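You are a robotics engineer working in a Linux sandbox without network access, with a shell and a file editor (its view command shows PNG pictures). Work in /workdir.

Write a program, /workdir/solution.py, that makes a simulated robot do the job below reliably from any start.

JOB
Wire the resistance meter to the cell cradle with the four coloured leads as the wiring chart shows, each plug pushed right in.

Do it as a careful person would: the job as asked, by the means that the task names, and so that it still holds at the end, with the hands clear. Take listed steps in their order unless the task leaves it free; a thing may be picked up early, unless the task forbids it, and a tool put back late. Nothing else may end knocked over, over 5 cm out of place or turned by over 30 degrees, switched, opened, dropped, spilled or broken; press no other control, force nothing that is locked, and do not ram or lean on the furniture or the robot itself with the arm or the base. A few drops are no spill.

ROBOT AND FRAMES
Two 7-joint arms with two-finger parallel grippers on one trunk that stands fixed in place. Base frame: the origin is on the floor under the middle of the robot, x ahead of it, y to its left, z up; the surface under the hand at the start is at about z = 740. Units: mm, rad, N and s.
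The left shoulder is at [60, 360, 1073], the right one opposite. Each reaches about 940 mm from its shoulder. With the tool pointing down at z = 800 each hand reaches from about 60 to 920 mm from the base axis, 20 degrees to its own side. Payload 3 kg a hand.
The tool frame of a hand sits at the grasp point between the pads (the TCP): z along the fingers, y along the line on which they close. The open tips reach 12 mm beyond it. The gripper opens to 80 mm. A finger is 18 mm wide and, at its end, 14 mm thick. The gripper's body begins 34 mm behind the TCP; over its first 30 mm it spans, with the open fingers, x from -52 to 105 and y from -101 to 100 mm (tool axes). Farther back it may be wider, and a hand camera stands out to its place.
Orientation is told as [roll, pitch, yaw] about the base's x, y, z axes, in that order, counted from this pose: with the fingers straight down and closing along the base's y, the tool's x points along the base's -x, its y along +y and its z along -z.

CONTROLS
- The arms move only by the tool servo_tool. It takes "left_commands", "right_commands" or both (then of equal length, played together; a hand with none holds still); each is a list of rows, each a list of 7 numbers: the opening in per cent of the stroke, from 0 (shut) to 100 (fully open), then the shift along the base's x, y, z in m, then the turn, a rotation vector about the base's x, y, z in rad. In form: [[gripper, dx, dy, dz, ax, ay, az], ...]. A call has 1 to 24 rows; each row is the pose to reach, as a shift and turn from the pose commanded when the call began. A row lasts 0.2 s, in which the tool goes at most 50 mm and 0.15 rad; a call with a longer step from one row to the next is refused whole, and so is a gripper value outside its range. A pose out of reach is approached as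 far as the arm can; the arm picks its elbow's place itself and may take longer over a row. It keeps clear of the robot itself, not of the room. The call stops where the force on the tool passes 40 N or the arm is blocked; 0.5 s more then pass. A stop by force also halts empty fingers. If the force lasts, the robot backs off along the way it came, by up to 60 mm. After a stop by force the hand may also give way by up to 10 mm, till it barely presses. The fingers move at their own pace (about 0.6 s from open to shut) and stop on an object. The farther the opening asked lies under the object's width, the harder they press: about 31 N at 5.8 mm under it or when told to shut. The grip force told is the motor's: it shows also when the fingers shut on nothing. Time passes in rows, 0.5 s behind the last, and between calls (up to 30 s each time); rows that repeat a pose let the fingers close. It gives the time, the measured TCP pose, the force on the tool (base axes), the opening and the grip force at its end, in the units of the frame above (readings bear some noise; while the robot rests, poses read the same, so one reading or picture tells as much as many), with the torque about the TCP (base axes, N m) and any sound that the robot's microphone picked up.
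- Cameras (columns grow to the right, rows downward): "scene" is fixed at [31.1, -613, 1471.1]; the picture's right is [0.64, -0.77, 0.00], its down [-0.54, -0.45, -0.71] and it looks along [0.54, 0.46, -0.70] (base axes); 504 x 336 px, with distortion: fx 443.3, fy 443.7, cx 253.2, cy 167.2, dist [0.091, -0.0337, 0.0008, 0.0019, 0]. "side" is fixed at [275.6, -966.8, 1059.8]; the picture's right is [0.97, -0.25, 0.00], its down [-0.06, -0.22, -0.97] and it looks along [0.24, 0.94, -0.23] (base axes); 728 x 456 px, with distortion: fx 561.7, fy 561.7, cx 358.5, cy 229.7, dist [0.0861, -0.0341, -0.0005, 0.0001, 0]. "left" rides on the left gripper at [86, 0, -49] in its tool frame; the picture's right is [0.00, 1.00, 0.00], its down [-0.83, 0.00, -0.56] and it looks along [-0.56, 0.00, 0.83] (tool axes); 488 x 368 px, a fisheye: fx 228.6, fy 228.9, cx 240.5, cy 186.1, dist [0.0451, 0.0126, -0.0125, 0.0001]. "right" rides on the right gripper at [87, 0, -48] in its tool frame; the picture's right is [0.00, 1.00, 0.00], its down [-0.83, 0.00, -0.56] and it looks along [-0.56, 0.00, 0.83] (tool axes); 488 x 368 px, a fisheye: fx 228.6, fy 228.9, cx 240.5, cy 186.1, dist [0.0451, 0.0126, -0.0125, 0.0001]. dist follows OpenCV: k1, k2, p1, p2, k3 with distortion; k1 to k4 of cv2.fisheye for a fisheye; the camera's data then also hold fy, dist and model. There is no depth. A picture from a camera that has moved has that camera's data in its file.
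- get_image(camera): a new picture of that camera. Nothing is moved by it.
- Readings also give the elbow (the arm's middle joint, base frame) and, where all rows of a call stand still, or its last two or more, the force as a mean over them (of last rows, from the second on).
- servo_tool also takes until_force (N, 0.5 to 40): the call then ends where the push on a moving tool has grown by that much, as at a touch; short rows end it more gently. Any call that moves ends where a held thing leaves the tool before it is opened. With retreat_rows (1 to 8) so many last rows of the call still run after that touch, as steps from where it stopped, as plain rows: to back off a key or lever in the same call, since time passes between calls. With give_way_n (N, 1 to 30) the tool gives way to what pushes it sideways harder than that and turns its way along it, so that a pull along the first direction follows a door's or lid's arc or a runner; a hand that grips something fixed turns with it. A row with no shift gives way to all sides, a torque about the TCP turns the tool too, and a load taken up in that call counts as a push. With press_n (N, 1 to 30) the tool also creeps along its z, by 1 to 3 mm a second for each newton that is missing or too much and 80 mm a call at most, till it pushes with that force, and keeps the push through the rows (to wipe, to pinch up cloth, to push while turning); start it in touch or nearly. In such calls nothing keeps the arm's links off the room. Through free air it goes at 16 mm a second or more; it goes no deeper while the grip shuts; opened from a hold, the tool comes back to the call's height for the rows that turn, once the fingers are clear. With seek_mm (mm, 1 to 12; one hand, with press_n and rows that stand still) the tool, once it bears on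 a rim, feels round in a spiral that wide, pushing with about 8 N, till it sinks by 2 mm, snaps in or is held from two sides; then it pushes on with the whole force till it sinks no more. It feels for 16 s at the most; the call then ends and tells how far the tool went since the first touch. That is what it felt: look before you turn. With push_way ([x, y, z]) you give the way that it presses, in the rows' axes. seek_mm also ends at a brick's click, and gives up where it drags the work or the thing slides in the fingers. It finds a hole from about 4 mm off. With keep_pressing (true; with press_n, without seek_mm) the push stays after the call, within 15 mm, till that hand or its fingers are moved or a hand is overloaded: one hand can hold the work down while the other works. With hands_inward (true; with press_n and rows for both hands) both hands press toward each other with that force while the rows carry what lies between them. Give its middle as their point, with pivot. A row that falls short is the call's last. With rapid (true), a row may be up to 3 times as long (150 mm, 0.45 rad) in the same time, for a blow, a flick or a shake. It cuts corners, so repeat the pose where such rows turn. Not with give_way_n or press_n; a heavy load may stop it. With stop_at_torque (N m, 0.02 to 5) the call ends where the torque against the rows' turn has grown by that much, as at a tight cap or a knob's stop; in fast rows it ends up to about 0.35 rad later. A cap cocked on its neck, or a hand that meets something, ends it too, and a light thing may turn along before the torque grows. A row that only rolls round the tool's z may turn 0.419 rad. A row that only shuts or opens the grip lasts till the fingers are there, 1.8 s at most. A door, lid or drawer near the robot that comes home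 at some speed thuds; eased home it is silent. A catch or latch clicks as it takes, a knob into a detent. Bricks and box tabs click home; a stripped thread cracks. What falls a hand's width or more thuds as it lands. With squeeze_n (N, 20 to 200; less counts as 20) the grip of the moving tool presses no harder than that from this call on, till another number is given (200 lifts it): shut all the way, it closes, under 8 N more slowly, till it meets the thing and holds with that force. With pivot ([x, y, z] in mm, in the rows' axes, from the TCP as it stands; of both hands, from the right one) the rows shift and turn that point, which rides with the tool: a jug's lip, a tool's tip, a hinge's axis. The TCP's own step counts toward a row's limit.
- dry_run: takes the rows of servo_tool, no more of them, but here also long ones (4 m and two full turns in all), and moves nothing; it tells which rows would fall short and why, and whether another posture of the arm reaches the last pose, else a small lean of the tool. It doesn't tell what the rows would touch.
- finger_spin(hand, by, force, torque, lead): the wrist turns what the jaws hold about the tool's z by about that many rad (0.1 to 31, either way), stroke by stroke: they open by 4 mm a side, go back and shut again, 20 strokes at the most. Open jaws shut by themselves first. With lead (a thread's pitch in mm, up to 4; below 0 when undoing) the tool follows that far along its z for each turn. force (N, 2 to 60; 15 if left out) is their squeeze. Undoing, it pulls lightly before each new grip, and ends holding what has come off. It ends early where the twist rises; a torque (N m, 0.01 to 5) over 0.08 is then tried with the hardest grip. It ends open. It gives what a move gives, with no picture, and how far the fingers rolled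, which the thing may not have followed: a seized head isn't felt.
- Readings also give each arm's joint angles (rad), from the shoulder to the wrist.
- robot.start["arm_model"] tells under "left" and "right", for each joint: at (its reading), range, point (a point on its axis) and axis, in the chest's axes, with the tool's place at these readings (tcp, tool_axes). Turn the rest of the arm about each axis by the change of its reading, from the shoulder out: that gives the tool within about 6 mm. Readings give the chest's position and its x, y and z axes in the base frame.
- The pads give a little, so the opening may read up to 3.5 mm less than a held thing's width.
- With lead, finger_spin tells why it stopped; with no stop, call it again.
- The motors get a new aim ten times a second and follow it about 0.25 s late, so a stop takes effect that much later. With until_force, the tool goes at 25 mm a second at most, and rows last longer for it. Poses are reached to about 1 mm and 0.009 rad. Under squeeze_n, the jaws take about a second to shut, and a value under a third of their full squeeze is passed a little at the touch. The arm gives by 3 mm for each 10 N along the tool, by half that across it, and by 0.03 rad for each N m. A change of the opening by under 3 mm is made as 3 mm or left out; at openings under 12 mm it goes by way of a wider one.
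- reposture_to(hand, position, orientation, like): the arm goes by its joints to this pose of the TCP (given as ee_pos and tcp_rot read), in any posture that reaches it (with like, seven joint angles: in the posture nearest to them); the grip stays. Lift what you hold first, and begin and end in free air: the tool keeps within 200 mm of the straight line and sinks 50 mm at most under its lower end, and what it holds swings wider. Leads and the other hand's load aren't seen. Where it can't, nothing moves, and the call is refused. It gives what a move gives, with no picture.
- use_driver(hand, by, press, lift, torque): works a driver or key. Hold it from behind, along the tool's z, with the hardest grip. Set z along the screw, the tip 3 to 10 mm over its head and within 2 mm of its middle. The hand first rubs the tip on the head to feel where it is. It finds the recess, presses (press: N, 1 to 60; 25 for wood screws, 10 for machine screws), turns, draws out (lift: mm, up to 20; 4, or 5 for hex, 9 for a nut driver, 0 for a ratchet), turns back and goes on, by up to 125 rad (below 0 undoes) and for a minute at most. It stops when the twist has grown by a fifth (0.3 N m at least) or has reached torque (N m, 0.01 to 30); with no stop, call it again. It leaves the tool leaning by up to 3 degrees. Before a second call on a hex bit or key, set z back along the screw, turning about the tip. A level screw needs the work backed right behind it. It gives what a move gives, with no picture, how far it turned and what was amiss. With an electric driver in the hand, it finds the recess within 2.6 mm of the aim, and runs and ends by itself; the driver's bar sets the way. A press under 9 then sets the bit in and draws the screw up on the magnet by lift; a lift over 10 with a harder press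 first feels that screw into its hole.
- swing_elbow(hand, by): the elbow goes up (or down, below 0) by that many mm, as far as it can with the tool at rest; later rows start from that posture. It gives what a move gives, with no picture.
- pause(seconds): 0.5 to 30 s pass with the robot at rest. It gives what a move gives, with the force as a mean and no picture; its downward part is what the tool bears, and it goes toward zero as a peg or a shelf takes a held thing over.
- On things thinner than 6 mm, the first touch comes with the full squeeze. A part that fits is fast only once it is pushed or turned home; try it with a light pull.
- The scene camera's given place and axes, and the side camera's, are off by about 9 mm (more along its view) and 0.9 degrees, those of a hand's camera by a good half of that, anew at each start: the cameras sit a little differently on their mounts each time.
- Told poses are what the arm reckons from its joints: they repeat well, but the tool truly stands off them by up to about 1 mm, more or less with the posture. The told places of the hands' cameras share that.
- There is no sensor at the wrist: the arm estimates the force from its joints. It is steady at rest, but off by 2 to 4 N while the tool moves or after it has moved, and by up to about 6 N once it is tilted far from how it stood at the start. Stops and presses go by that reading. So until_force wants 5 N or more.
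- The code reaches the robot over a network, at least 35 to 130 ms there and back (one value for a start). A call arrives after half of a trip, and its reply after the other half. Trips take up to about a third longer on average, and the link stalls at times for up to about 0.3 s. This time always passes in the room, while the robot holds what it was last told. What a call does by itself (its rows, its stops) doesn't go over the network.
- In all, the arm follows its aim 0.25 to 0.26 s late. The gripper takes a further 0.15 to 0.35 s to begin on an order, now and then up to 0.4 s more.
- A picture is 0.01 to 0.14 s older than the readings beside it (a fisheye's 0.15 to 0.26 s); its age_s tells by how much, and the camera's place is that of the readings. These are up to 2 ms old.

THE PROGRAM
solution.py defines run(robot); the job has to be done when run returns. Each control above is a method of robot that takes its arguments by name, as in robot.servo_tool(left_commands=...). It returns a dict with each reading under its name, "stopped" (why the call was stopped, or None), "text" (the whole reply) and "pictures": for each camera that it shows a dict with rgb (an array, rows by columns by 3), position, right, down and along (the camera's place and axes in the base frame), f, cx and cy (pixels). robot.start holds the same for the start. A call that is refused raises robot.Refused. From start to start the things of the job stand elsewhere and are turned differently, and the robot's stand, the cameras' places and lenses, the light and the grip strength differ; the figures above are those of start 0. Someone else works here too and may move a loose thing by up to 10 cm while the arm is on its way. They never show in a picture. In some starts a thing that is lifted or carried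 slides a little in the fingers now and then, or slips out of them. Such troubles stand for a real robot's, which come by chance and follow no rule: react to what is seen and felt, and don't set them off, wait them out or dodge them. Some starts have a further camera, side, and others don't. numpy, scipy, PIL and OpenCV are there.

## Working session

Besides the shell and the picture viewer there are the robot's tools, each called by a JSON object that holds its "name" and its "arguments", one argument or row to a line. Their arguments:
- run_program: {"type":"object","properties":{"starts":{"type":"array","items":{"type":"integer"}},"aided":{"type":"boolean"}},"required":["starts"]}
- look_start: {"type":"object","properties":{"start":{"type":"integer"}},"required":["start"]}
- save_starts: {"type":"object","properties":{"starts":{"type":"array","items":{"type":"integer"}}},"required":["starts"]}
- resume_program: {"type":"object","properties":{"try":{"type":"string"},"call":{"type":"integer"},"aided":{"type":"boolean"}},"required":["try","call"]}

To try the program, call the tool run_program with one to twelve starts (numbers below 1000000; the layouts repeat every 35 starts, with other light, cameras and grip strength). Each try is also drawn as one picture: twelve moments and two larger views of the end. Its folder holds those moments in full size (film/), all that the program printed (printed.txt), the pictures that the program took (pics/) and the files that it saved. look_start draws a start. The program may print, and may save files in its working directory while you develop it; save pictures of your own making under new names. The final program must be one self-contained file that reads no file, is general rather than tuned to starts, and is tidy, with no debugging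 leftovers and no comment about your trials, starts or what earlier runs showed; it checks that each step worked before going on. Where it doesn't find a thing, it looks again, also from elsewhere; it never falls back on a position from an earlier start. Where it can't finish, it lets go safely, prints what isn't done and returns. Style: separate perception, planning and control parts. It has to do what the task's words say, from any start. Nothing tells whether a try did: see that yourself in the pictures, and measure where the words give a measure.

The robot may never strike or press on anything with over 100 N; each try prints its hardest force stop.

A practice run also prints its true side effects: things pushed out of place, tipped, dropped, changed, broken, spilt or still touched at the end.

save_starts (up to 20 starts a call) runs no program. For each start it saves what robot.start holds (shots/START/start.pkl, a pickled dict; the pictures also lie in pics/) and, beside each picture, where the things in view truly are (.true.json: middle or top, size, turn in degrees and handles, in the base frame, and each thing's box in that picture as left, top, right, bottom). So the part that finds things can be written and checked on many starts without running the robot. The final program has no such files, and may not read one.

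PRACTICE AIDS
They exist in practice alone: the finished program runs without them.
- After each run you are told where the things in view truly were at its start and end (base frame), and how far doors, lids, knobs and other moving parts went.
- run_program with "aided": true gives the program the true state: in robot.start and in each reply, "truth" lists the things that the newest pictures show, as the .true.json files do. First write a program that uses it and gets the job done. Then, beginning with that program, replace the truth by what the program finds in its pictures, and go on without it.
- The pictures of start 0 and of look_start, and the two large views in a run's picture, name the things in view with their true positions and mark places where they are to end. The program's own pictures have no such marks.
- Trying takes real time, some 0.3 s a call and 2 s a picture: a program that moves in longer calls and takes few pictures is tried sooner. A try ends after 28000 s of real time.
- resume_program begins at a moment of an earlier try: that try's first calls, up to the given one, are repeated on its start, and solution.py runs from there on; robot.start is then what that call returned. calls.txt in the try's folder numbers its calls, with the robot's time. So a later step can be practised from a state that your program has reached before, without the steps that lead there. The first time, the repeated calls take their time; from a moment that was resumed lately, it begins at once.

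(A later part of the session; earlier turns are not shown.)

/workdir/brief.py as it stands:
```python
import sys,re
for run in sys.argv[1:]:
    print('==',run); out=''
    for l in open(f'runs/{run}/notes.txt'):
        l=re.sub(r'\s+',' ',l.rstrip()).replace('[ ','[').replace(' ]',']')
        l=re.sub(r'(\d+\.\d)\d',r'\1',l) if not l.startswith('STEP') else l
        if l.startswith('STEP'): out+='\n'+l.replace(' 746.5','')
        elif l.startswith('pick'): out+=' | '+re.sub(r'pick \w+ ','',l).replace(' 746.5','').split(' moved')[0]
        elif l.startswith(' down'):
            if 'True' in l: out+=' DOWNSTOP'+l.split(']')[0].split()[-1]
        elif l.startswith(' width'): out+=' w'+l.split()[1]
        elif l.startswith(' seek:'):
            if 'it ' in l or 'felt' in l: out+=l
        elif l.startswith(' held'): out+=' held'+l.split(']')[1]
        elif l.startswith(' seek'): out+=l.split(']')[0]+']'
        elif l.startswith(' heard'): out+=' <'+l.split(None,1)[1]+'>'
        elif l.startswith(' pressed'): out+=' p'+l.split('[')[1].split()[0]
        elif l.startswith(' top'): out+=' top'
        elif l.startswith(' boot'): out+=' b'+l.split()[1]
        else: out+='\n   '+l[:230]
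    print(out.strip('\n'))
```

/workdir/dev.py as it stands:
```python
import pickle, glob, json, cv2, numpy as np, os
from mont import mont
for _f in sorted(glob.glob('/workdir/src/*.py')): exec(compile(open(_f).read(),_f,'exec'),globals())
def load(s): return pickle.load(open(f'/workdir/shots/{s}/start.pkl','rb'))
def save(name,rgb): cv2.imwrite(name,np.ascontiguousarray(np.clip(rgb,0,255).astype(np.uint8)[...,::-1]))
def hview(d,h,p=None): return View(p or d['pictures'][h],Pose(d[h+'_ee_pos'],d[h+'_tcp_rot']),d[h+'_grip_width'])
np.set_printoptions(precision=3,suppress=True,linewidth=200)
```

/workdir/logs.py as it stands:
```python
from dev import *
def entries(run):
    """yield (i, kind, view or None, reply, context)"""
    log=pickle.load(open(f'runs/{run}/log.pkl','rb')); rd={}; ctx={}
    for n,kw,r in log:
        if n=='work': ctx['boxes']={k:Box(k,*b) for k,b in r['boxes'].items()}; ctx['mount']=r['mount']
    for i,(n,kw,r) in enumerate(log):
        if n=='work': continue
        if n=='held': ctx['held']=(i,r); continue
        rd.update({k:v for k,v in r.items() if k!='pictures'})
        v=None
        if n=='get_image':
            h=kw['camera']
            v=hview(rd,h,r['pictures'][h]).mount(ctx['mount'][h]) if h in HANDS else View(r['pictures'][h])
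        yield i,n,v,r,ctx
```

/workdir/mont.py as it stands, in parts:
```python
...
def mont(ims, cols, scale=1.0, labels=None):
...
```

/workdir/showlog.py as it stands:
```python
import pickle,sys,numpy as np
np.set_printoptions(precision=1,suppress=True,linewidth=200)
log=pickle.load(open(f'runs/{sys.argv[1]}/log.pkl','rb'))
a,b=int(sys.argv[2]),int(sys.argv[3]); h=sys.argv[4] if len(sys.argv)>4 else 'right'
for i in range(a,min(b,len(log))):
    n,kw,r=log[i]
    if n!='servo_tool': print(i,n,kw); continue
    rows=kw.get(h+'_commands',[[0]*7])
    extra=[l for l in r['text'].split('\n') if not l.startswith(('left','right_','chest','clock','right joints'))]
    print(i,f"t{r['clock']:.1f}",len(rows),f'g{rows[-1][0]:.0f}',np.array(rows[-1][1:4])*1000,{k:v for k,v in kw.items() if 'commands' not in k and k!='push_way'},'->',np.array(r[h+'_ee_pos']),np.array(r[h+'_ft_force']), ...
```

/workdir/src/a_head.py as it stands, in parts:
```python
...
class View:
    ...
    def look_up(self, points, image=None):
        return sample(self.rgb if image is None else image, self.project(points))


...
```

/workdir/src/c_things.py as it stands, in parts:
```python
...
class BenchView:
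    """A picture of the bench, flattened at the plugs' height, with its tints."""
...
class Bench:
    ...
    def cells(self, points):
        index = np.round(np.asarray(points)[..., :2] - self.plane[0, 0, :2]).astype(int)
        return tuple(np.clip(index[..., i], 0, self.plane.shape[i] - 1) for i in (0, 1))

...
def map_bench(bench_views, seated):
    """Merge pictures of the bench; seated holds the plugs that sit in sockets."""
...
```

{"name": "run_program", "arguments": {
  "starts": [2,8,18,31,23,27],
  "aided": true
}}

```text
start 2: the program ran to its end; ended at 605 s after 272 calls; force stops 0; side effects: none; picture: runs/013_start2/film.png
truly, at the start (base frame, mm): red lead middle [656.0, -158.0, 743.0]; red plug middle [670.0, 75.0, 746.0], turned 177.0 degrees; red plug middle [642.0, -392.0, 746.0], turned 177.0 degrees; yellow lead middle [571.0, -180.0, 743.0]; yellow plug middle [574.0, 54.0, 746.0], turned -180.0 degrees; yellow plug middle [570.0, -414.0, 746.0], turned 180.0 degrees; blue lead middle [765.0, -109.0, 743.0]; blue plug middle [772.0, 126.0, 746.0], turned -2.0 degrees; blue plug middle [761.0, -342.0, 746.0], turned 179.0 degrees; black lead middle [603.0, -158.0, 743.0]; black plug middle [605.0, 76.0, 746.0], turned 0.0 degrees; black plug middle [605.0, -392.0, 746.0], turned -180.0 degrees; red tape gun middle [709.0, 264.0, 769.0], turned 10.0 degrees
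truly, at the end (base frame, mm): red lead middle [673.0, -110.0, 755.0]; red plug middle [774.0, 35.0, 774.0], turned -93.0 degrees; red plug middle [774.0, -259.0, 774.0], turned 45.0 degrees; yellow lead middle [686.0, -171.0, 763.0]; yellow plug middle [774.0, -2.0, 774.0], turned 93.0 degrees; yellow plug middle [774.0, -335.0, 774.0], turned -84.0 degrees; blue lead middle [666.0, -123.0, 754.0]; blue plug middle [774.0, -41.0, 774.0], turned -92.0 degrees; blue plug middle [774.0, -221.0, 774.0], turned 89.0 degrees; black lead middle [662.0, -187.0, 754.0]; black plug middle [774.0, -79.0, 774.0], turned 93.0 degrees; black plug middle [774.0, -297.0, 774.0], turned -75.0 degrees; scrap tray middle [630.0, -635.0, 755.0], turned -87.0 degrees; brown carton back bottom flap middle [583.0, 495.0, 751.0], turned to 0.0 degrees (shut 90.0, open 0.0); brown carton right bottom flap middle [587.0, 465.0, 744.0], turned to -0.0 degrees (shut 90.0, open 0.0); burnt anvil middle [685.0, -730.0, 754.0], turned -90.0 degrees
truly, parts that move: brown carton back bottom flap turns from 90 (shut) to 0 (open) degrees: 0 at the start, 0 to 0 on the way, 0 at the end; brown carton right bottom flap turns from 90 (shut) to 0 (open) degrees: -0 at the start, -0 to -0 on the way, -0 at the end; brown carton right wall turns from 90 (shut) to 0 (open) degrees: 2 at the start, 2 to 2 on the way, 2 at the end; brown carton back wall turns from 90 (shut) to 0 (open) degrees: 178 at the start, 178 to 178 on the way, 178 at the end

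start 8: the program ran to its end; ended at 594 s after 251 calls; force stops 0; side effects: none; picture: runs/013_start8/film.png
truly, at the start (base frame, mm): red lead middle [717.0, -116.0, 743.0]; red plug middle [757.0, 113.0, 746.0], turned -177.0 degrees; red plug middle [670.0, -346.0, 746.0], turned -9.0 degrees; yellow lead middle [537.0, -105.0, 743.0]; yellow plug middle [532.0, 130.0, 746.0], turned -178.0 degrees; yellow plug middle [543.0, -338.0, 746.0], turned -178.0 degrees; blue lead middle [720.0, -122.0, 744.0]; blue plug middle [706.0, 112.0, 746.0], turned 3.0 degrees; blue plug middle [734.0, -354.0, 746.0], turned -176.0 degrees; black lead middle [572.0, -105.0, 743.0]; black plug middle [564.0, 129.0, 746.0], turned 2.0 degrees; black plug middle [584.0, -338.0, 746.0], turned -177.0 degrees; scrap tray middle [630.0, -635.0, 755.0], turned -87.0 degrees; red tape gun middle [709.0, 264.0, 769.0], turned 10.0 degrees
truly, at the end (base frame, mm): red lead middle [673.0, -116.0, 754.0]; red plug middle [774.0, 35.0, 774.0], turned 95.0 degrees; red plug middle [774.0, -259.0, 774.0], turned -30.0 degrees; yellow lead middle [685.0, -171.0, 763.0]; yellow plug middle [774.0, -3.0, 774.0], turned 95.0 degrees; yellow plug middle [774.0, -335.0, 774.0], turned 83.0 degrees; blue lead middle [663.0, -114.0, 753.0]; blue plug middle [774.0, -41.0, 774.0], turned 92.0 degrees; blue plug middle [774.0, -221.0, 774.0], turned -88.0 degrees; black lead middle [662.0, -186.0, 754.0]; black plug middle [774.0, -79.0, 774.0], turned 93.0 degrees; black plug middle [774.0, -297.0, 774.0], turned -77.0 degrees; scrap tray middle [630.0, -635.0, 755.0], turned -87.0 degrees; brown carton back bottom flap middle [583.0, 495.0, 751.0], turned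 to 0.0 degrees (shut 90.0, open 0.0); brown carton right bottom flap middle [587.0, 465.0, 744.0], turned to -0.0 degrees (shut 90.0, open 0.0); burnt anvil middle [685.0, -730.0, 754.0], turned -90.0 degrees
truly, parts that move: brown carton back bottom flap turns from 90 (shut) to 0 (open) degrees: 0 at the start, 0 to 0 on the way, 0 at the end; brown carton right bottom flap turns from 90 (shut) to 0 (open) degrees: -0 at the start, -0 to -0 on the way, -0 at the end; brown carton right wall turns from 90 (shut) to 0 (open) degrees: 2 at the start, 2 to 2 on the way, 2 at the end; brown carton back wall turns from 90 (shut) to 0 (open) degrees: 178 at the start, 178 to 178 on the way, 178 at the end

start 18: the program ran to its end; ended at 564 s after 253 calls; force stops 0; side effects: none; picture: runs/013_start18/film.png
truly, at the start (base frame, mm): red lead middle [612.0, -117.0, 743.0]; red plug middle [566.0, 110.0, 746.0], turned -169.0 degrees; red plug middle [656.0, -345.0, 746.0], turned -176.0 degrees; yellow lead middle [464.0, -156.0, 743.0]; yellow plug middle [462.0, 79.0, 746.0], turned -178.0 degrees; yellow plug middle [467.0, -389.0, 746.0], turned -179.0 degrees; blue lead middle [623.0, -105.0, 744.0]; blue plug middle [640.0, 126.0, 746.0], turned -173.0 degrees; blue plug middle [589.0, -328.0, 746.0], turned 5.0 degrees; black lead middle [519.0, -100.0, 743.0]; black plug middle [522.0, 134.0, 746.0], turned 0.0 degrees; black plug middle [520.0, -334.0, 746.0], turned 180.0 degrees; red tape gun middle [609.0, 264.0, 769.0], turned 10.0 degrees; scrap tray middle [530.0, -635.0, 755.0], turned -87.0 degrees
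truly, at the end (base frame, mm): red lead middle [576.0, -114.0, 755.0]; red plug middle [674.0, 35.0, 774.0], turned -90.0 degrees; red plug middle [674.0, -259.0, 774.0], turned -89.0 degrees; yellow lead middle [586.0, -171.0, 761.0]; yellow plug middle [674.0, -3.0, 774.0], turned 92.0 degrees; yellow plug middle [674.0, -335.0, 774.0], turned -81.0 degrees; blue lead middle [562.0, -133.0, 753.0]; blue plug middle [674.0, -41.0, 774.0], turned -97.0 degrees; blue plug middle [674.0, -221.0, 774.0], turned 88.0 degrees; black lead middle [563.0, -171.0, 754.0]; black plug middle [674.0, -79.0, 774.0], turned 92.0 degrees; black plug middle [674.0, -297.0, 774.0], turned 78.0 degrees; scrap tray middle [530.0, -635.0, 755.0], turned -87.0 degrees; brown carton back bottom flap middle [483.0, 495.0, 751.0], turned to 0.0 degrees (shut 90.0, open 0.0); brown carton right bottom flap middle [487.0, 465.0, 744.0], turned to -0.0 degrees (shut 90.0, open 0.0); brown carton right wall middle [570.0, 465.0, 744.0], turned to 2.0 degrees (shut 90.0, open 0.0)
truly, parts that move: brown carton back bottom flap turns from 90 (shut) to 0 (open) degrees: 0 at the start, 0 to 0 on the way, 0 at the end; brown carton right bottom flap turns from 90 (shut) to 0 (open) degrees: -0 at the start, -0 to -0 on the way, -0 at the end; brown carton right wall turns from 90 (shut) to 0 (open) degrees: 2 at the start, 2 to 2 on the way, 2 at the end; brown carton back wall turns from 90 (shut) to 0 (open) degrees: 178 at the start, 178 to 178 on the way, 178 at the end

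start 31: the program ran to its end; ended at 746 s after 331 calls; force stops 0; side effects: none; picture: runs/013_start31/film.png
truly, at the start (base frame, mm): red lead middle [703.0, -165.0, 744.0]; red plug middle [760.0, 56.0, 746.0], turned -5.0 degrees; red plug middle [655.0, -393.0, 746.0], turned 166.0 degrees; yellow lead middle [585.0, -203.0, 746.0]; yellow plug middle [587.0, 19.0, 746.0], turned -164.0 degrees; yellow plug middle [553.0, -427.0, 746.0], turned 0.0 degrees; blue lead middle [705.0, -130.0, 743.0]; blue plug middle [692.0, 100.0, 746.0], turned -3.0 degrees; blue plug middle [719.0, -359.0, 746.0], turned -179.0 degrees; black lead middle [586.0, -112.0, 744.0]; black plug middle [531.0, 116.0, 746.0], turned -172.0 degrees; black plug middle [608.0, -341.0, 746.0], turned -5.0 degrees; red tape gun middle [709.0, 264.0, 769.0], turned 10.0 degrees; scrap tray middle [630.0, -635.0, 755.0], turned -87.0 degrees; brown carton right bottom flap middle [588.0, 465.0, 744.0], turned to -0.0 degrees (shut 90.0, open 0.0)
truly, at the end (base frame, mm): red lead middle [718.0, -252.0, 768.0]; red plug middle [714.0, -103.0, 749.0], turned -115.0 degrees; red plug middle [774.0, -259.0, 774.0], turned -90.0 degrees; yellow lead middle [683.0, -166.0, 767.0]; yellow plug middle [774.0, -3.0, 774.0], turned 89.0 degrees; yellow plug middle [774.0, -335.0, 774.0], turned 90.0 degrees; blue lead middle [661.0, -146.0, 755.0]; blue plug middle [774.0, -41.0, 774.0], turned -90.0 degrees; blue plug middle [774.0, -221.0, 774.0], turned 89.0 degrees; black lead middle [658.0, -184.0, 755.0]; black plug middle [774.0, -79.0, 774.0], turned 89.0 degrees; black plug middle [774.0, -297.0, 774.0], turned 96.0 degrees; scrap tray middle [630.0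, -635.0, 755.0], turned -87.0 degrees; brown carton back bottom flap middle [584.0, 495.0, 751.0], turned to 0.0 degrees (shut 90.0, open 0.0); brown carton right bottom flap middle [588.0, 465.0, 744.0], turned to -0.0 degrees (shut 90.0, open 0.0); burnt anvil middle [685.0, -730.0, 754.0], turned -90.0 degrees
truly, parts that move: brown carton right bottom flap turns from 90 (shut) to 0 (open) degrees: -0 at the start, -0 to -0 on the way, -0 at the end; brown carton back bottom flap turns from 90 (shut) to 0 (open) degrees: 0 at the start, 0 to 0 on the way, 0 at the end; brown carton right wall turns from 90 (shut) to 0 (open) degrees: 2 at the start, 2 to 2 on the way, 2 at the end; brown carton back wall turns from 90 (shut) to 0 (open) degrees: 178 at the start, 178 to 178 on the way, 178 at the end

start 23: the program ran to its end; ended at 872 s after 338 calls; force stops 0; side effects: none; picture: runs/013_start23/film.png
truly, at the start (base frame, mm): red lead middle [736.0, -251.0, 746.0]; red plug middle [692.0, -25.0, 746.0], turned 20.0 degrees; red plug middle [741.0, -483.0, 746.0], turned 177.0 degrees; yellow lead middle [528.0, -246.0, 743.0]; yellow plug middle [525.0, -11.0, 746.0], turned -178.0 degrees; yellow plug middle [532.0, -479.0, 746.0], turned -179.0 degrees; blue lead middle [739.0, -173.0, 743.0]; blue plug middle [767.0, 59.0, 746.0], turned -6.0 degrees; blue plug middle [714.0, -403.0, 746.0], turned 174.0 degrees; black lead middle [674.0, -200.0, 743.0]; black plug middle [677.0, 34.0, 746.0], turned -1.0 degrees; black plug middle [675.0, -434.0, 746.0], turned 180.0 degrees
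truly, at the end (base frame, mm): red lead middle [677.0, -154.0, 756.0]; red plug middle [774.0, -14.0, 774.0], turned -90.0 degrees; red plug middle [774.0, -309.0, 774.0], turned 90.0 degrees; yellow lead middle [686.0, -212.0, 758.0]; yellow plug middle [774.0, -53.0, 774.0], turned -92.0 degrees; yellow plug middle [774.0, -385.0, 774.0], turned 89.0 degrees; blue lead middle [661.0, -198.0, 752.0]; blue plug middle [774.0, -91.0, 774.0], turned 91.0 degrees; blue plug middle [774.0, -271.0, 774.0], turned -89.0 degrees; black lead middle [673.0, -216.0, 752.0]; black plug middle [774.0, -129.0, 774.0], turned 95.0 degrees; black plug middle [774.0, -347.0, 774.0], turned 79.0 degrees; scrap tray middle [630.0, -685.0, 755.0], turned -87.0 degrees; brown carton back bottom flap middle [583.0, 445.0, 751.0], turned to 0.0 degrees (shut 90.0, open 0.0); brown carton right bottom flap middle [587.0, 415.0, 744.0], turned to -0.0 degrees (shut 90.0, open 0.0); burnt anvil middle [685.0, -780.0, 754.0], turned -90.0 degrees
truly, parts that move: brown carton back bottom flap turns from 90 (shut) to 0 (open) degrees: 0 at the start, 0 to 0 on the way, 0 at the end; brown carton right bottom flap turns from 90 (shut) to 0 (open) degrees: -0 at the start, -0 to -0 on the way, -0 at the end; brown carton back wall turns from 90 (shut) to 0 (open) degrees: 178 at the start, 178 to 178 on the way, 178 at the end; brown carton right wall turns from 90 (shut) to 0 (open) degrees: 2 at the start, 2 to 2 on the way, 2 at the end

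start 27: the program ran to its end; ended at 595 s after 268 calls; force stops 0; side effects: none; picture: runs/013_start27/film.png
truly, at the start (base frame, mm): red lead middle [658.0, -201.0, 743.0]; red plug middle [656.0, 33.0, 746.0], turned -179.0 degrees; red plug middle [660.0, -435.0, 746.0], turned -179.0 degrees; yellow lead middle [592.0, -120.0, 743.0]; yellow plug middle [661.0, 105.0, 746.0], turned -15.0 degrees; yellow plug middle [528.0, -346.0, 746.0], turned -13.0 degrees; blue lead middle [735.0, -121.0, 743.0]; blue plug middle [745.0, 114.0, 746.0], turned -3.0 degrees; blue plug middle [729.0, -354.0, 746.0], turned 178.0 degrees; black lead middle [594.0, -172.0, 744.0]; black plug middle [600.0, 61.0, 746.0], turned -2.0 degrees; black plug middle [593.0, -405.0, 746.0], turned 179.0 degrees; red tape gun middle [709.0, 264.0, 769.0], turned 10.0 degrees
truly, at the end (base frame, mm): red lead middle [681.0, -124.0, 753.0]; red plug middle [774.0, 35.0, 774.0], turned 98.0 degrees; red plug middle [774.0, -259.0, 774.0], turned -86.0 degrees; yellow lead middle [686.0, -170.0, 761.0]; yellow plug middle [774.0, -2.0, 774.0], turned 92.0 degrees; yellow plug middle [774.0, -335.0, 774.0], turned 86.0 degrees; blue lead middle [658.0, -134.0, 752.0]; blue plug middle [774.0, -41.0, 774.0], turned 90.0 degrees; blue plug middle [774.0, -221.0, 774.0], turned -90.0 degrees; black lead middle [662.0, -189.0, 754.0]; black plug middle [774.0, -79.0, 774.0], turned 92.0 degrees; black plug middle [774.0, -297.0, 774.0], turned -87.0 degrees; scrap tray middle [630.0, -635.0, 755.0], turned -87.0 degrees; brown carton back bottom flap middle [583.0, 495.0, 751.0], turned to 0.0 degrees (shut 90.0, open 0.0); brown carton right bottom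 flap middle [587.0, 465.0, 744.0], turned to -0.0 degrees (shut 90.0, open 0.0); burnt anvil middle [685.0, -730.0, 754.0], turned -90.0 degrees
truly, parts that move: brown carton back bottom flap turns from 90 (shut) to 0 (open) degrees: 0 at the start, 0 to 0 on the way, 0 at the end; brown carton right bottom flap turns from 90 (shut) to 0 (open) degrees: -0 at the start, -0 to -0 on the way, -0 at the end; brown carton right wall turns from 90 (shut) to 0 (open) degrees: 2 at the start, 2 to 2 on the way, 2 at the end; brown carton back wall turns from 90 (shut) to 0 (open) degrees: 178 at the start, 178 to 178 on the way, 178 at the end
```

```bash
cd /workdir; python brief.py 013_start31 013_start23 013_start2 | cut -c1-190; for s in 8 18 27; do python brief.py 013_start$s | grep -v "plug 0\.[0-9].*<snap>" | cut -c1-190; done
```

```text
== 013_start31
   boxes [784.0 -277.3 774.5 0.] [784.0 -21.7 773.4 0.]
STEP 23 blue right plug 1.2 [-0.2 1.87] meter [599. -437.] | [692.6 94.1] 1.5 c 0.0 w11.9 top seek [9.4 -0.1 0.7] b4.7 <snap> p5.4
STEP 48 blue right plug 2.5 [-0.2 0.42] cradle | [663.9 -322.5] 0.4 c 10.5
   Setback: there is no room for the hand at the blue lead
STEP 56 blue right plug 5.6 [-0.2 0.22] cradle | [663.9 -321.6] 0.4 c 10.5 DOWNSTOP3.6 w11.5 seek [10.5 -0.1 0.3] b5.4 <snap> p5.6
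STEP 83 black right plug 0.0 [-0.2 -1.68] cradle | [608.5 -333.8] -1.6 c 0.0 w11.9 seek [11.5 -0.3 -0.2] b5.8 <snap> p6.9
STEP 107 black right plug 0.0 [-0.2 1.78] meter | [542.6 70.5] 1.7 c 0.0 w11.9 seek [11.1 -0. 0.9] b5.4 <snap> p5.8
STEP 131 yellow right plug 0.0 [-0.2 -1.99] cradle | [557.1 -417.4] -1.9 c 0.0 w11.9 <snap> seek [15.3 -0.8 -0.0] b6.1 p1.5
STEP 155 yellow right plug 0.0 [-0.2 1.68] meter | [592.5 18.0] 1.6 c 0.0 w11.9 seek [11.7 -0. 0.9] b5.4 <snap> p6.2
STEP 178 red right cord 12.2 [0.45 -1.5] None [703. -183.] | [741.9 -127.5 742.7] 4.9 c 0.0
   Setback: there is no room for the hand at the red lead
STEP 186 red right cord 16.6 [0.45 -1.5] None [703. -185.] | [742.2 -127.8 742.7] 4.9 c 0.0
   Setback: there is no room for the hand at the red lead
STEP 194 red right cord 34.6 [0.45 3.41] None [658. -299.] | [696.1 -229.4 742.7] -2.2 c 25.5 w2.9
   Setback: the right arm stopped in row 3 (right hand): the force on the tool changed by as much as was asked; the commanded pose now lies on the row's line, as far along as the tool got
STEP 213 red right cord 12.3 [-0. 1.56] None [733. -231.] | [741.5 -146.7 742.7] 4.9 c 0.0
   Setback: there is no room for the hand at the red lead
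STEP 221 red right cord 15.9 [-0. -1.57] None [639. -148.] | [738.2 -145.7 742.7] 1.7 c 0.0 w2.9
STEP 238 red right cord 9.1 [-0.2 3.33] None [674. -257.] | [685.8 -177.1 742.7] -3.0 c 0.0 w2.9
STEP 259 red right cord 8.5 [0.45 1.44] None [560. -106.] | [657.5 -166.9 742.7] 1.4 c 0.0 w3.2
   Setback: the right arm stopped in row 2 (right hand): the force on the tool changed by as much as was asked; the commanded pose now lies on the row's line, as far along as the tool got
STEP 277 red right cord 8.1 [0.45 2.45] None [668. -338.] | [685.8 -304.3 742.7] 2.4 c 15.0 DOWNSTOP4.3 w2.5
STEP 295 red right plug 0.0 [-0.2 2.51] cradle | [644.2 -315.3] 2.4 c 0.0 w11.9 seek [12.2 -0.8 0.] b5.8 <snap> p6.9
   Not done: the red lead isn't plugged into the meter.
== 013_start23
   boxes [784.3 -327.6 774.4 0.] [783.6 -71.8 774.4 0.]
STEP 21 blue right plug 8.3 [-0.3 1.07] None [630. -368.] | [714.9 -397.5] -1.6 c 0.0 w12.0
STEP 41 blue right plug 0.6 [-0.2 -1.89] cradle [577. 8.] | [627.4 -370.9] -2.1 c 0.0 w12.0 top seek [11.1 0.0 -0.2] b5.5 <snap> p5.2
STEP 66 blue right plug 2.5 [-0.2 0.21] meter | [648.7 -58.2] 0.1 c 5.0 w12.0 seek [13.1 0.5 -0.1] b5.5 <snap> p6.8
STEP 92 black right plug 0.1 [-0.2 -1.57] cradle | [675.4 -428.0] -1.5 c 0.0 w11.8 seek [11.9 -0.1 -0.7] b5.8 <snap> p6.8
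STEP 116 black right plug 6.3 [0.45 1.68] None [635. -3.] | [676.6 4.0] 1.6 c inf
   Setback: there is no room for the hand at the black lead
STEP 124 black right plug 2.7 [-0.2 1.57] meter | [676.2 3.6] 1.6 c 0.0 w11.8 <snap> seek [15.7 0.4 0.4] b5.5 p0.4
STEP 149 red right plug 0.6 [-0.2 -1.56] cradle | [703.0 -467.6] -1.4 c 25.5
   Setback: there is no room for the hand at the red lead
STEP 157 red right plug 5.1 [-0.2 -1.56] cradle [614. 22.] | [703.5 -467.6] -1.4 c 0.0 w11.8 top seek [11.3 0.1 -0.1] b5.5 <snap> p5.9
STEP 183 yellow right plug 0.0 [-0.2 -1.57] cradle | [532.1 -473.5] -1.5 c 0.0 w11.8 seek [14.5 -0.0 0.4]
   Setback: the yellow pin didn't find its socket
STEP 206 yellow right plug 0.0 [-0.2 1.88] meter [534. -423.] | [526.7 -37.4] 1.9 c 0.0 w11.8 top seek [12.7 0.1 -0.0] b5.5 <snap> p7.2
STEP 233 yellow right plug 0.0 [-0.2 -1.88] cradle | [548.8 -418.3] -1.8 c 0.0 w11.8 seek [14.6 -0.1 -0.3]
   Setback: the yellow pin didn't find its socket
STEP 256 yellow right plug 0.0 [-0.2 -1.78] cradle | [574.7 -367.0] -1.7 c 0.0 w12.0 seek [11.8 0.0 -0.0] b5.8 <snap> p5.4
STEP 279 red right cord 10.9 [-0.2 1.02] None [542. -149.] | [608.8 -171.1 742.7] 1.0 c 0.0 w2.8
STEP 299 red right cord 8.5 [-0.2 0.14] None [549. -92.] | [600.1 -127.9 742.7] 0.0 c 0.0 w2.5
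STEP 316 red right plug 0.0 [-0.2 0.42] meter | [600.1 -71.4] 0.3 c 0.0 w12.0 seek [13.1 -0.2 0.2] b5.5 <snap> p5.7
   inspect cradle {'red': -0.8, 'yellow': -0.3, 'blue': -0.9, 'black': -0.8}
   inspect meter {'red': -1.0, 'yellow': -1.3, 'blue': -1.2, 'black': -1.8}
== 013_start2
   boxes [785.1 -278.8 772.6 0.] [783.6 -21.1 772.5 0.0]
STEP 21 blue left cord 10.6 [0.45 1.53] None [634. -31.] | [770.8 93.4 742.7] 1.5 c 0.0 w5.5
STEP 40 blue right plug 0.0 [-0.2 1.47] meter [535. -231.] | [632.4 -1.5] 1.4 c 0.0 w11.7 top seek [11.7 -0.5 1.4] b4.7 <snap> p4.8
STEP 65 blue right cord 8.1 [-0.2 -0.65] None [503. -187.] | [550. -244.3 742.7] 5.7 c 0.0 w2.0
STEP 85 blue right plug 0.0 [-0.2 -0.63] cradle | [531.4 -212.7] -0.6 c 0.0 w11.7 seek [9.1 0.7 0.9] b5.1 <snap> p5.5
STEP 109 red right plug 0.0 [-0.2 -1.68] cradle | [641.9 -386.0] -1.6 c 0.0 w11.7 seek [11.0 0.9 1.3] b5.1 <snap> p3.8
STEP 132 red right plug 0.0 [-0.3 1.47] meter | [671.2 53.9] 1.5 c 0.0 w11.7 seek [11.9 -0.3 1.8] b4.7 <snap> p4.1
STEP 157 black right plug 0.0 [-0.2 -1.57] cradle | [605.0 -385.0] -1.5 c 0.0 w11.7 seek [11.1 0.2 1.4] b5.1 <snap> p3.1
STEP 180 black right cord 8.0 [-0.2 1.58] None [647. 17.] | [606.1 19.0 742.7] 1.5 c 0.0 w2.7
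STEP 198 black right plug 0.2 [-0.2 1.47] meter | [647.1 54.0] 1.4 c 0.0 w11.7 seek [8.5 -0.5 0.1] b5.1 <snap> p6.7
STEP 224 yellow right plug 0.0 [-0.2 -1.57] cradle | [569.4 -406.8] -1.5 c 0.0 w11.7 <snap> seek [13.4 0.9 1.2] b5.5 p-0.1
STEP 251 yellow right plug 0.0 [-0.2 1.78] meter | [574.4 24.7] 1.7 c 0.0 w11.7 seek [12.1 -0.6 2.1] b5.1 <snap> p4.4
   inspect cradle {'red': 0.4, 'yellow': -0.2, 'blue': 0.4, 'black': -0.5}
   inspect meter {'red': -1.3, 'yellow': -1.0, 'blue': -1.1, 'black': -0.5}
== 013_start8
   boxes [783.4 -278.4 773.5 0.] [784.1 -22.1 773.1 -0.]
STEP 21 blue left plug 9.3 [0.45 1.37] None [653. 82.] | [707.1 106.4] 1.6 c 0.0 w11.8
STEP 66 blue right cord 8.0 [-0.2 -0.87] None [609. -361.] | [635.7 -343.7 742.7] 5.3 c 0.0 w2.5
   inspect cradle {'red': -0.5, 'yellow': -0.5, 'blue': -0.3, 'black': -0.7}
   inspect meter {'red': 0.0, 'yellow': 0.2, 'blue': -0.2, 'black': 0.4}
== 013_start18
   boxes [683.3 -277.2 774.5 0.0] [683.1 -21.5 774.0 0.]
STEP 47 blue right plug 2.7 [-0.3 -1.02] cradle | [589.8 -327.6] -1.5 c 0.0 w11.8 <snap> seek [11.0 0.1 -0.5] b5.4 p0.1
STEP 96 red right cord 11.1 [-0.2 -1.35] None [430. -165.] | [511.8 -299.1 742.7] 4.9 c 10.5 DOWNSTOP4.2 w0.0
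   Setback: the red lead wasn't caught
STEP 110 red right cord 11.5 [-0.2 -1.59] None [428. -142.] | [509.5 -287.1 742.7] 4.8 c 10.5 DOWNSTOP2.2 w2.6
   inspect cradle {'red': -0.7, 'yellow': -0.4, 'blue': -0.7, 'black': -0.5}
   inspect meter {'red': -0.7, 'yellow': -0.8, 'blue': -0.5, 'black': -0.3}
== 013_start27
   boxes [784.2 -279.0 774.4 -0.0] [784.9 -23.3 774.8 -0.0]
STEP 21 blue right plug 8.7 [-0.3 0.92] None [625. -314.] | [729.3 -348.5] -1.6 c 0.0 w12.0
STEP 40 blue right plug 1.2 [-0.2 -1.8] cradle [534. 141.] | [622.2 -315.9] -2.1 c 0.0 w12.0 top <snap> seek [14.7 -0.6 1.7] b5.9 p0.4
STEP 69 blue right plug 3.7 [-0.2 0.12] meter | [632.9 62.1] 0.5 c inf
   Setback: there is no room for the hand at the blue lead
STEP 77 blue right plug 6.7 [-0.2 -0.03] meter | [633.6 61.3] 0.6 c 10.5 w12.2 seek [5.0 -0.3 -2.4]
   Setback: the blue pin didn't find its socket
STEP 149 red right plug 2.5 [-0.3 1.57] meter | [656.8 12.6] 1.5 c 2.5 DOWNSTOP3.2 w11.5 seek [10.3 -1.1 -4.4] b6.1 <snap> p6.8
   inspect cradle {'red': -0.3, 'yellow': -0.7, 'blue': -0.6, 'black': 0.1}
   inspect meter {'red': 0.1, 'yellow': 0.1, 'blue': 0.3, 'black': 0.0}
```

```bash
cd /workdir && grep "seek:" runs/013_start23/notes.txt | cut -c1-200 | tail -7; python showlog.py 013_start23 196 199 | cut -c1-600; python replan.py 013_start31:48 013_start31:83 013_start31:178 013_start31:330 013_start23:92 013_start23:183 013_start2:65 013_start2:180
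```

```text
   seek: ['t touch: [5.8, -0.2, 0.4]'] 
   seek: ['st touch: [5.1, 0.1, 0.2]'] 
   seek: ['st touch: [6.9, 0.2, 0.7]'] 
   seek: ['t touch: [6.5, 0.0, -0.2]'] 
   seek: ['st touch: [6.4, 0.2, 0.6]'] 
   seek: ['st touch: [6.2, 0.3, 0.0]'] 
   seek: [' touch: [5.7, -0.3, -0.6]'] 
196 t502.9 5 g0 [ -0.  -0. -14.] {'until_force': 7.0} -> [ 534.1 -472.   757.3] [ 1.2 -2.6  0.7] 11.8 ["stopped in row 5 (right hand): the force on the tool changed by as much as was asked; the commanded pose now lies on the row's line, as far along as the tool got"]
197 t504.1 2 g25 [0. 0. 0.] {} -> [ 534.1 -472.   757.3] [ 1.2 -2.1  0.2] 19.8 []
198 t505.3 3 g25 [ 0.  0. 28.] {} -> [ 534.2 -471.9  785. ] [ 0.9 -0.4 -1.1] 19.8 []
013_start31:48 1 blue right plug c2.5 [-0.2   0.42] cradle None None 0.0s
013_start31:83 2 black right plug c0.0 [-0.2  -1.68] cradle None None 1.1s
013_start31:178 6 red right cord c12.2 [ 0.45 -1.5 ] None [ 703.457 -183.372  742.7  ] None 1.3s
013_start31:330 7 None 0.1s
013_start23:92 2 black right plug c0.1 [-0.2  -1.57] cradle None None 0.0s
013_start23:183 5 yellow right plug c0.0 [-0.2  -1.57] cradle None None 0.6s
013_start2:65 1 blue right cord c8.1 [-0.2  -0.65] None [ 502.743 -186.91   742.7  ] None 0.2s
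013_start2:180 5 black right cord c8.0 [-0.2   1.58] None [647.163  17.392 742.7  ] None 0.1s
```

View /workdir/v/a.png

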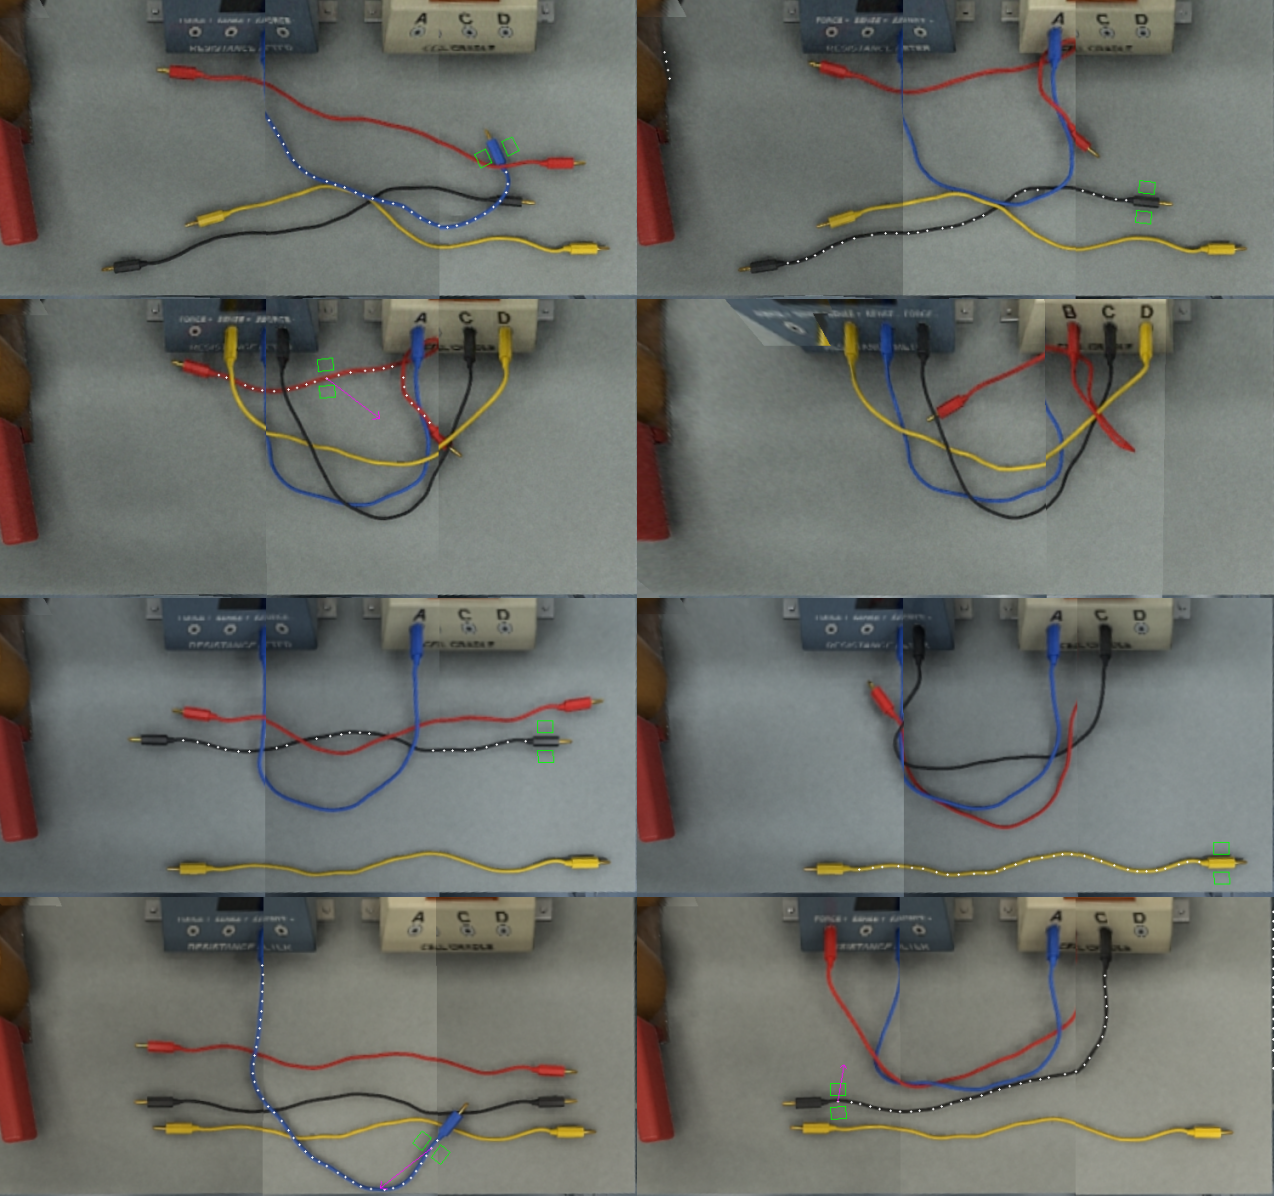

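```bash
cd /workdir && python showlog.py 013_start23 190 194 | cut -c1-500; cat > crop.py <<'E'
from logs import *
import sys
ims=[]
for arg in sys.argv[1:]:
    run,c=arg.split(':'); c=int(c)
    v=next(v for i,n,v,r,ctx in entries(run) if v is not None and v.tool is not None and i>c)
    ims.append(cv2.resize(v.rgb[40:240,140:340].astype(np.uint8),None,fx=1.6,fy=1.6,interpolation=cv2.INTER_CUBIC))
save('v/a.png',mont(ims,4,1.0,[a[9:] for a in sys.argv[1:]]))
E
python crop.py 013_start31:23 013_start31:56 013_start23:116 013_start23:149 013_start27:69 013_start27:149 013_start18:96 013_start31:178
```

```text
190 t465.9 4 g0 [ 43.8   0.5 -70.5] {'until_force': 12.0} -> [ 745.5 -384.8  782.1] [-0.4 -2.3 -1. ] 11.8 []
191 t466.9 2 g0 [ 2.1 -0.   0. ] {} -> [ 747.6 -384.7  782. ] [-0.7 -1.1 -0.5] 11.8 []
192 t485.3 3 g0 [0. 0. 0.] {'press_n': 13.0, 'seek_mm': 7.0} -> [ 766.1 -384.8  782.6] [-11.8  -1.   -3. ] 11.8 ['the right tool went since the first touch: [6.9, 0.2, 0.7]']
193 t486.7 4 g0 [-30.   -0.1  -0. ] {} -> [ 740.9 -385.8  785.7] [ 0.9 -1.5 -1.5] 11.8 []
```

View /workdir/v/a.png

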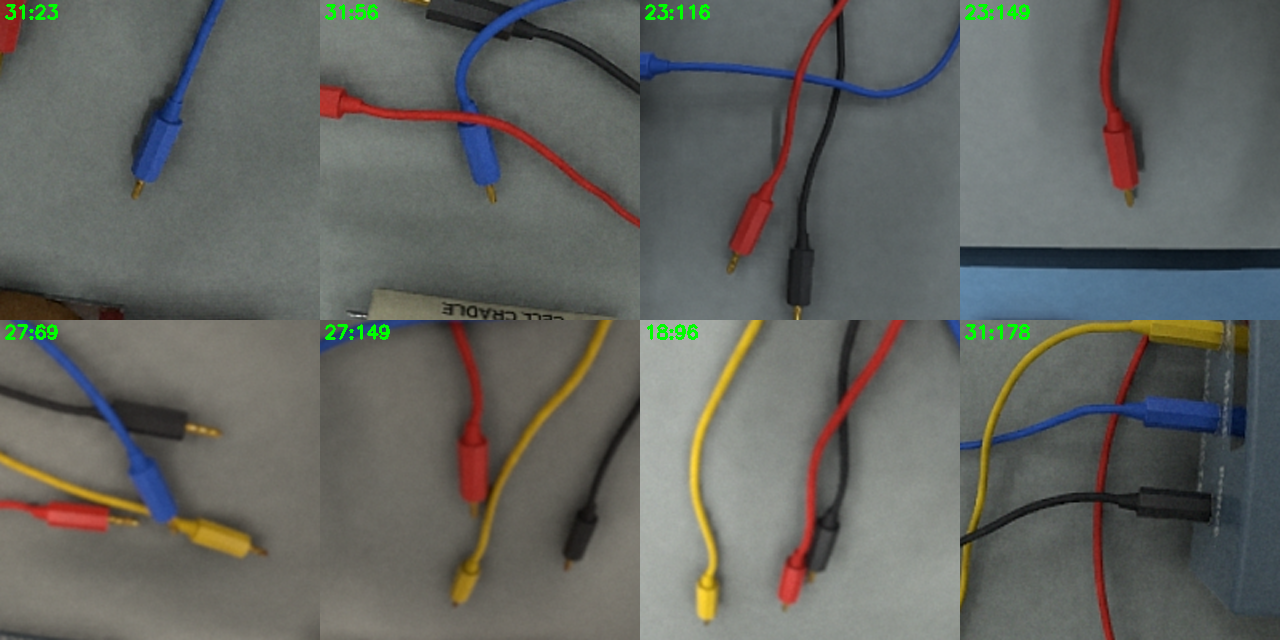

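```bash
cd /workdir && cat > t22.py <<'E'
from logs import *
import sys
ims=[]
for arg in sys.argv[1:]:
    run,c=arg.split(':'); c=int(c)
    v,ctx=next((v,ctx) for i,n,v,r,ctx in entries(run) if v is not None and v.tool is not None and i>c)
    seen=BenchView(v,ctx['boxes']); b=map_bench([seen],[])
    i,j=b.cells(v.tool.p); sl=(slice(max(i-70,0),i+70),slice(max(j-70,0),j+70))
    rgb=v.look_up(b.plane)[sl].astype(np.uint8)
    t=(np.clip(seen.flat['black'][sl],0,1)*255).astype(np.uint8)
    m=np.stack([t,t,t],-1); m[b.leads['black'][sl]]=(0,255,0)
    ims.append(cv2.resize(np.vstack([rgb,np.stack([t]*3,-1),m]),None,fx=1.5,fy=1.5,interpolation=cv2.INTER_NEAREST))
save('v/a.png',mont(ims,6))
E
python t22.py 013_start23:149 013_start23:66 013_start31:23 013_start18:96 013_start27:69 013_start2:157
```

```text
(no output)
```

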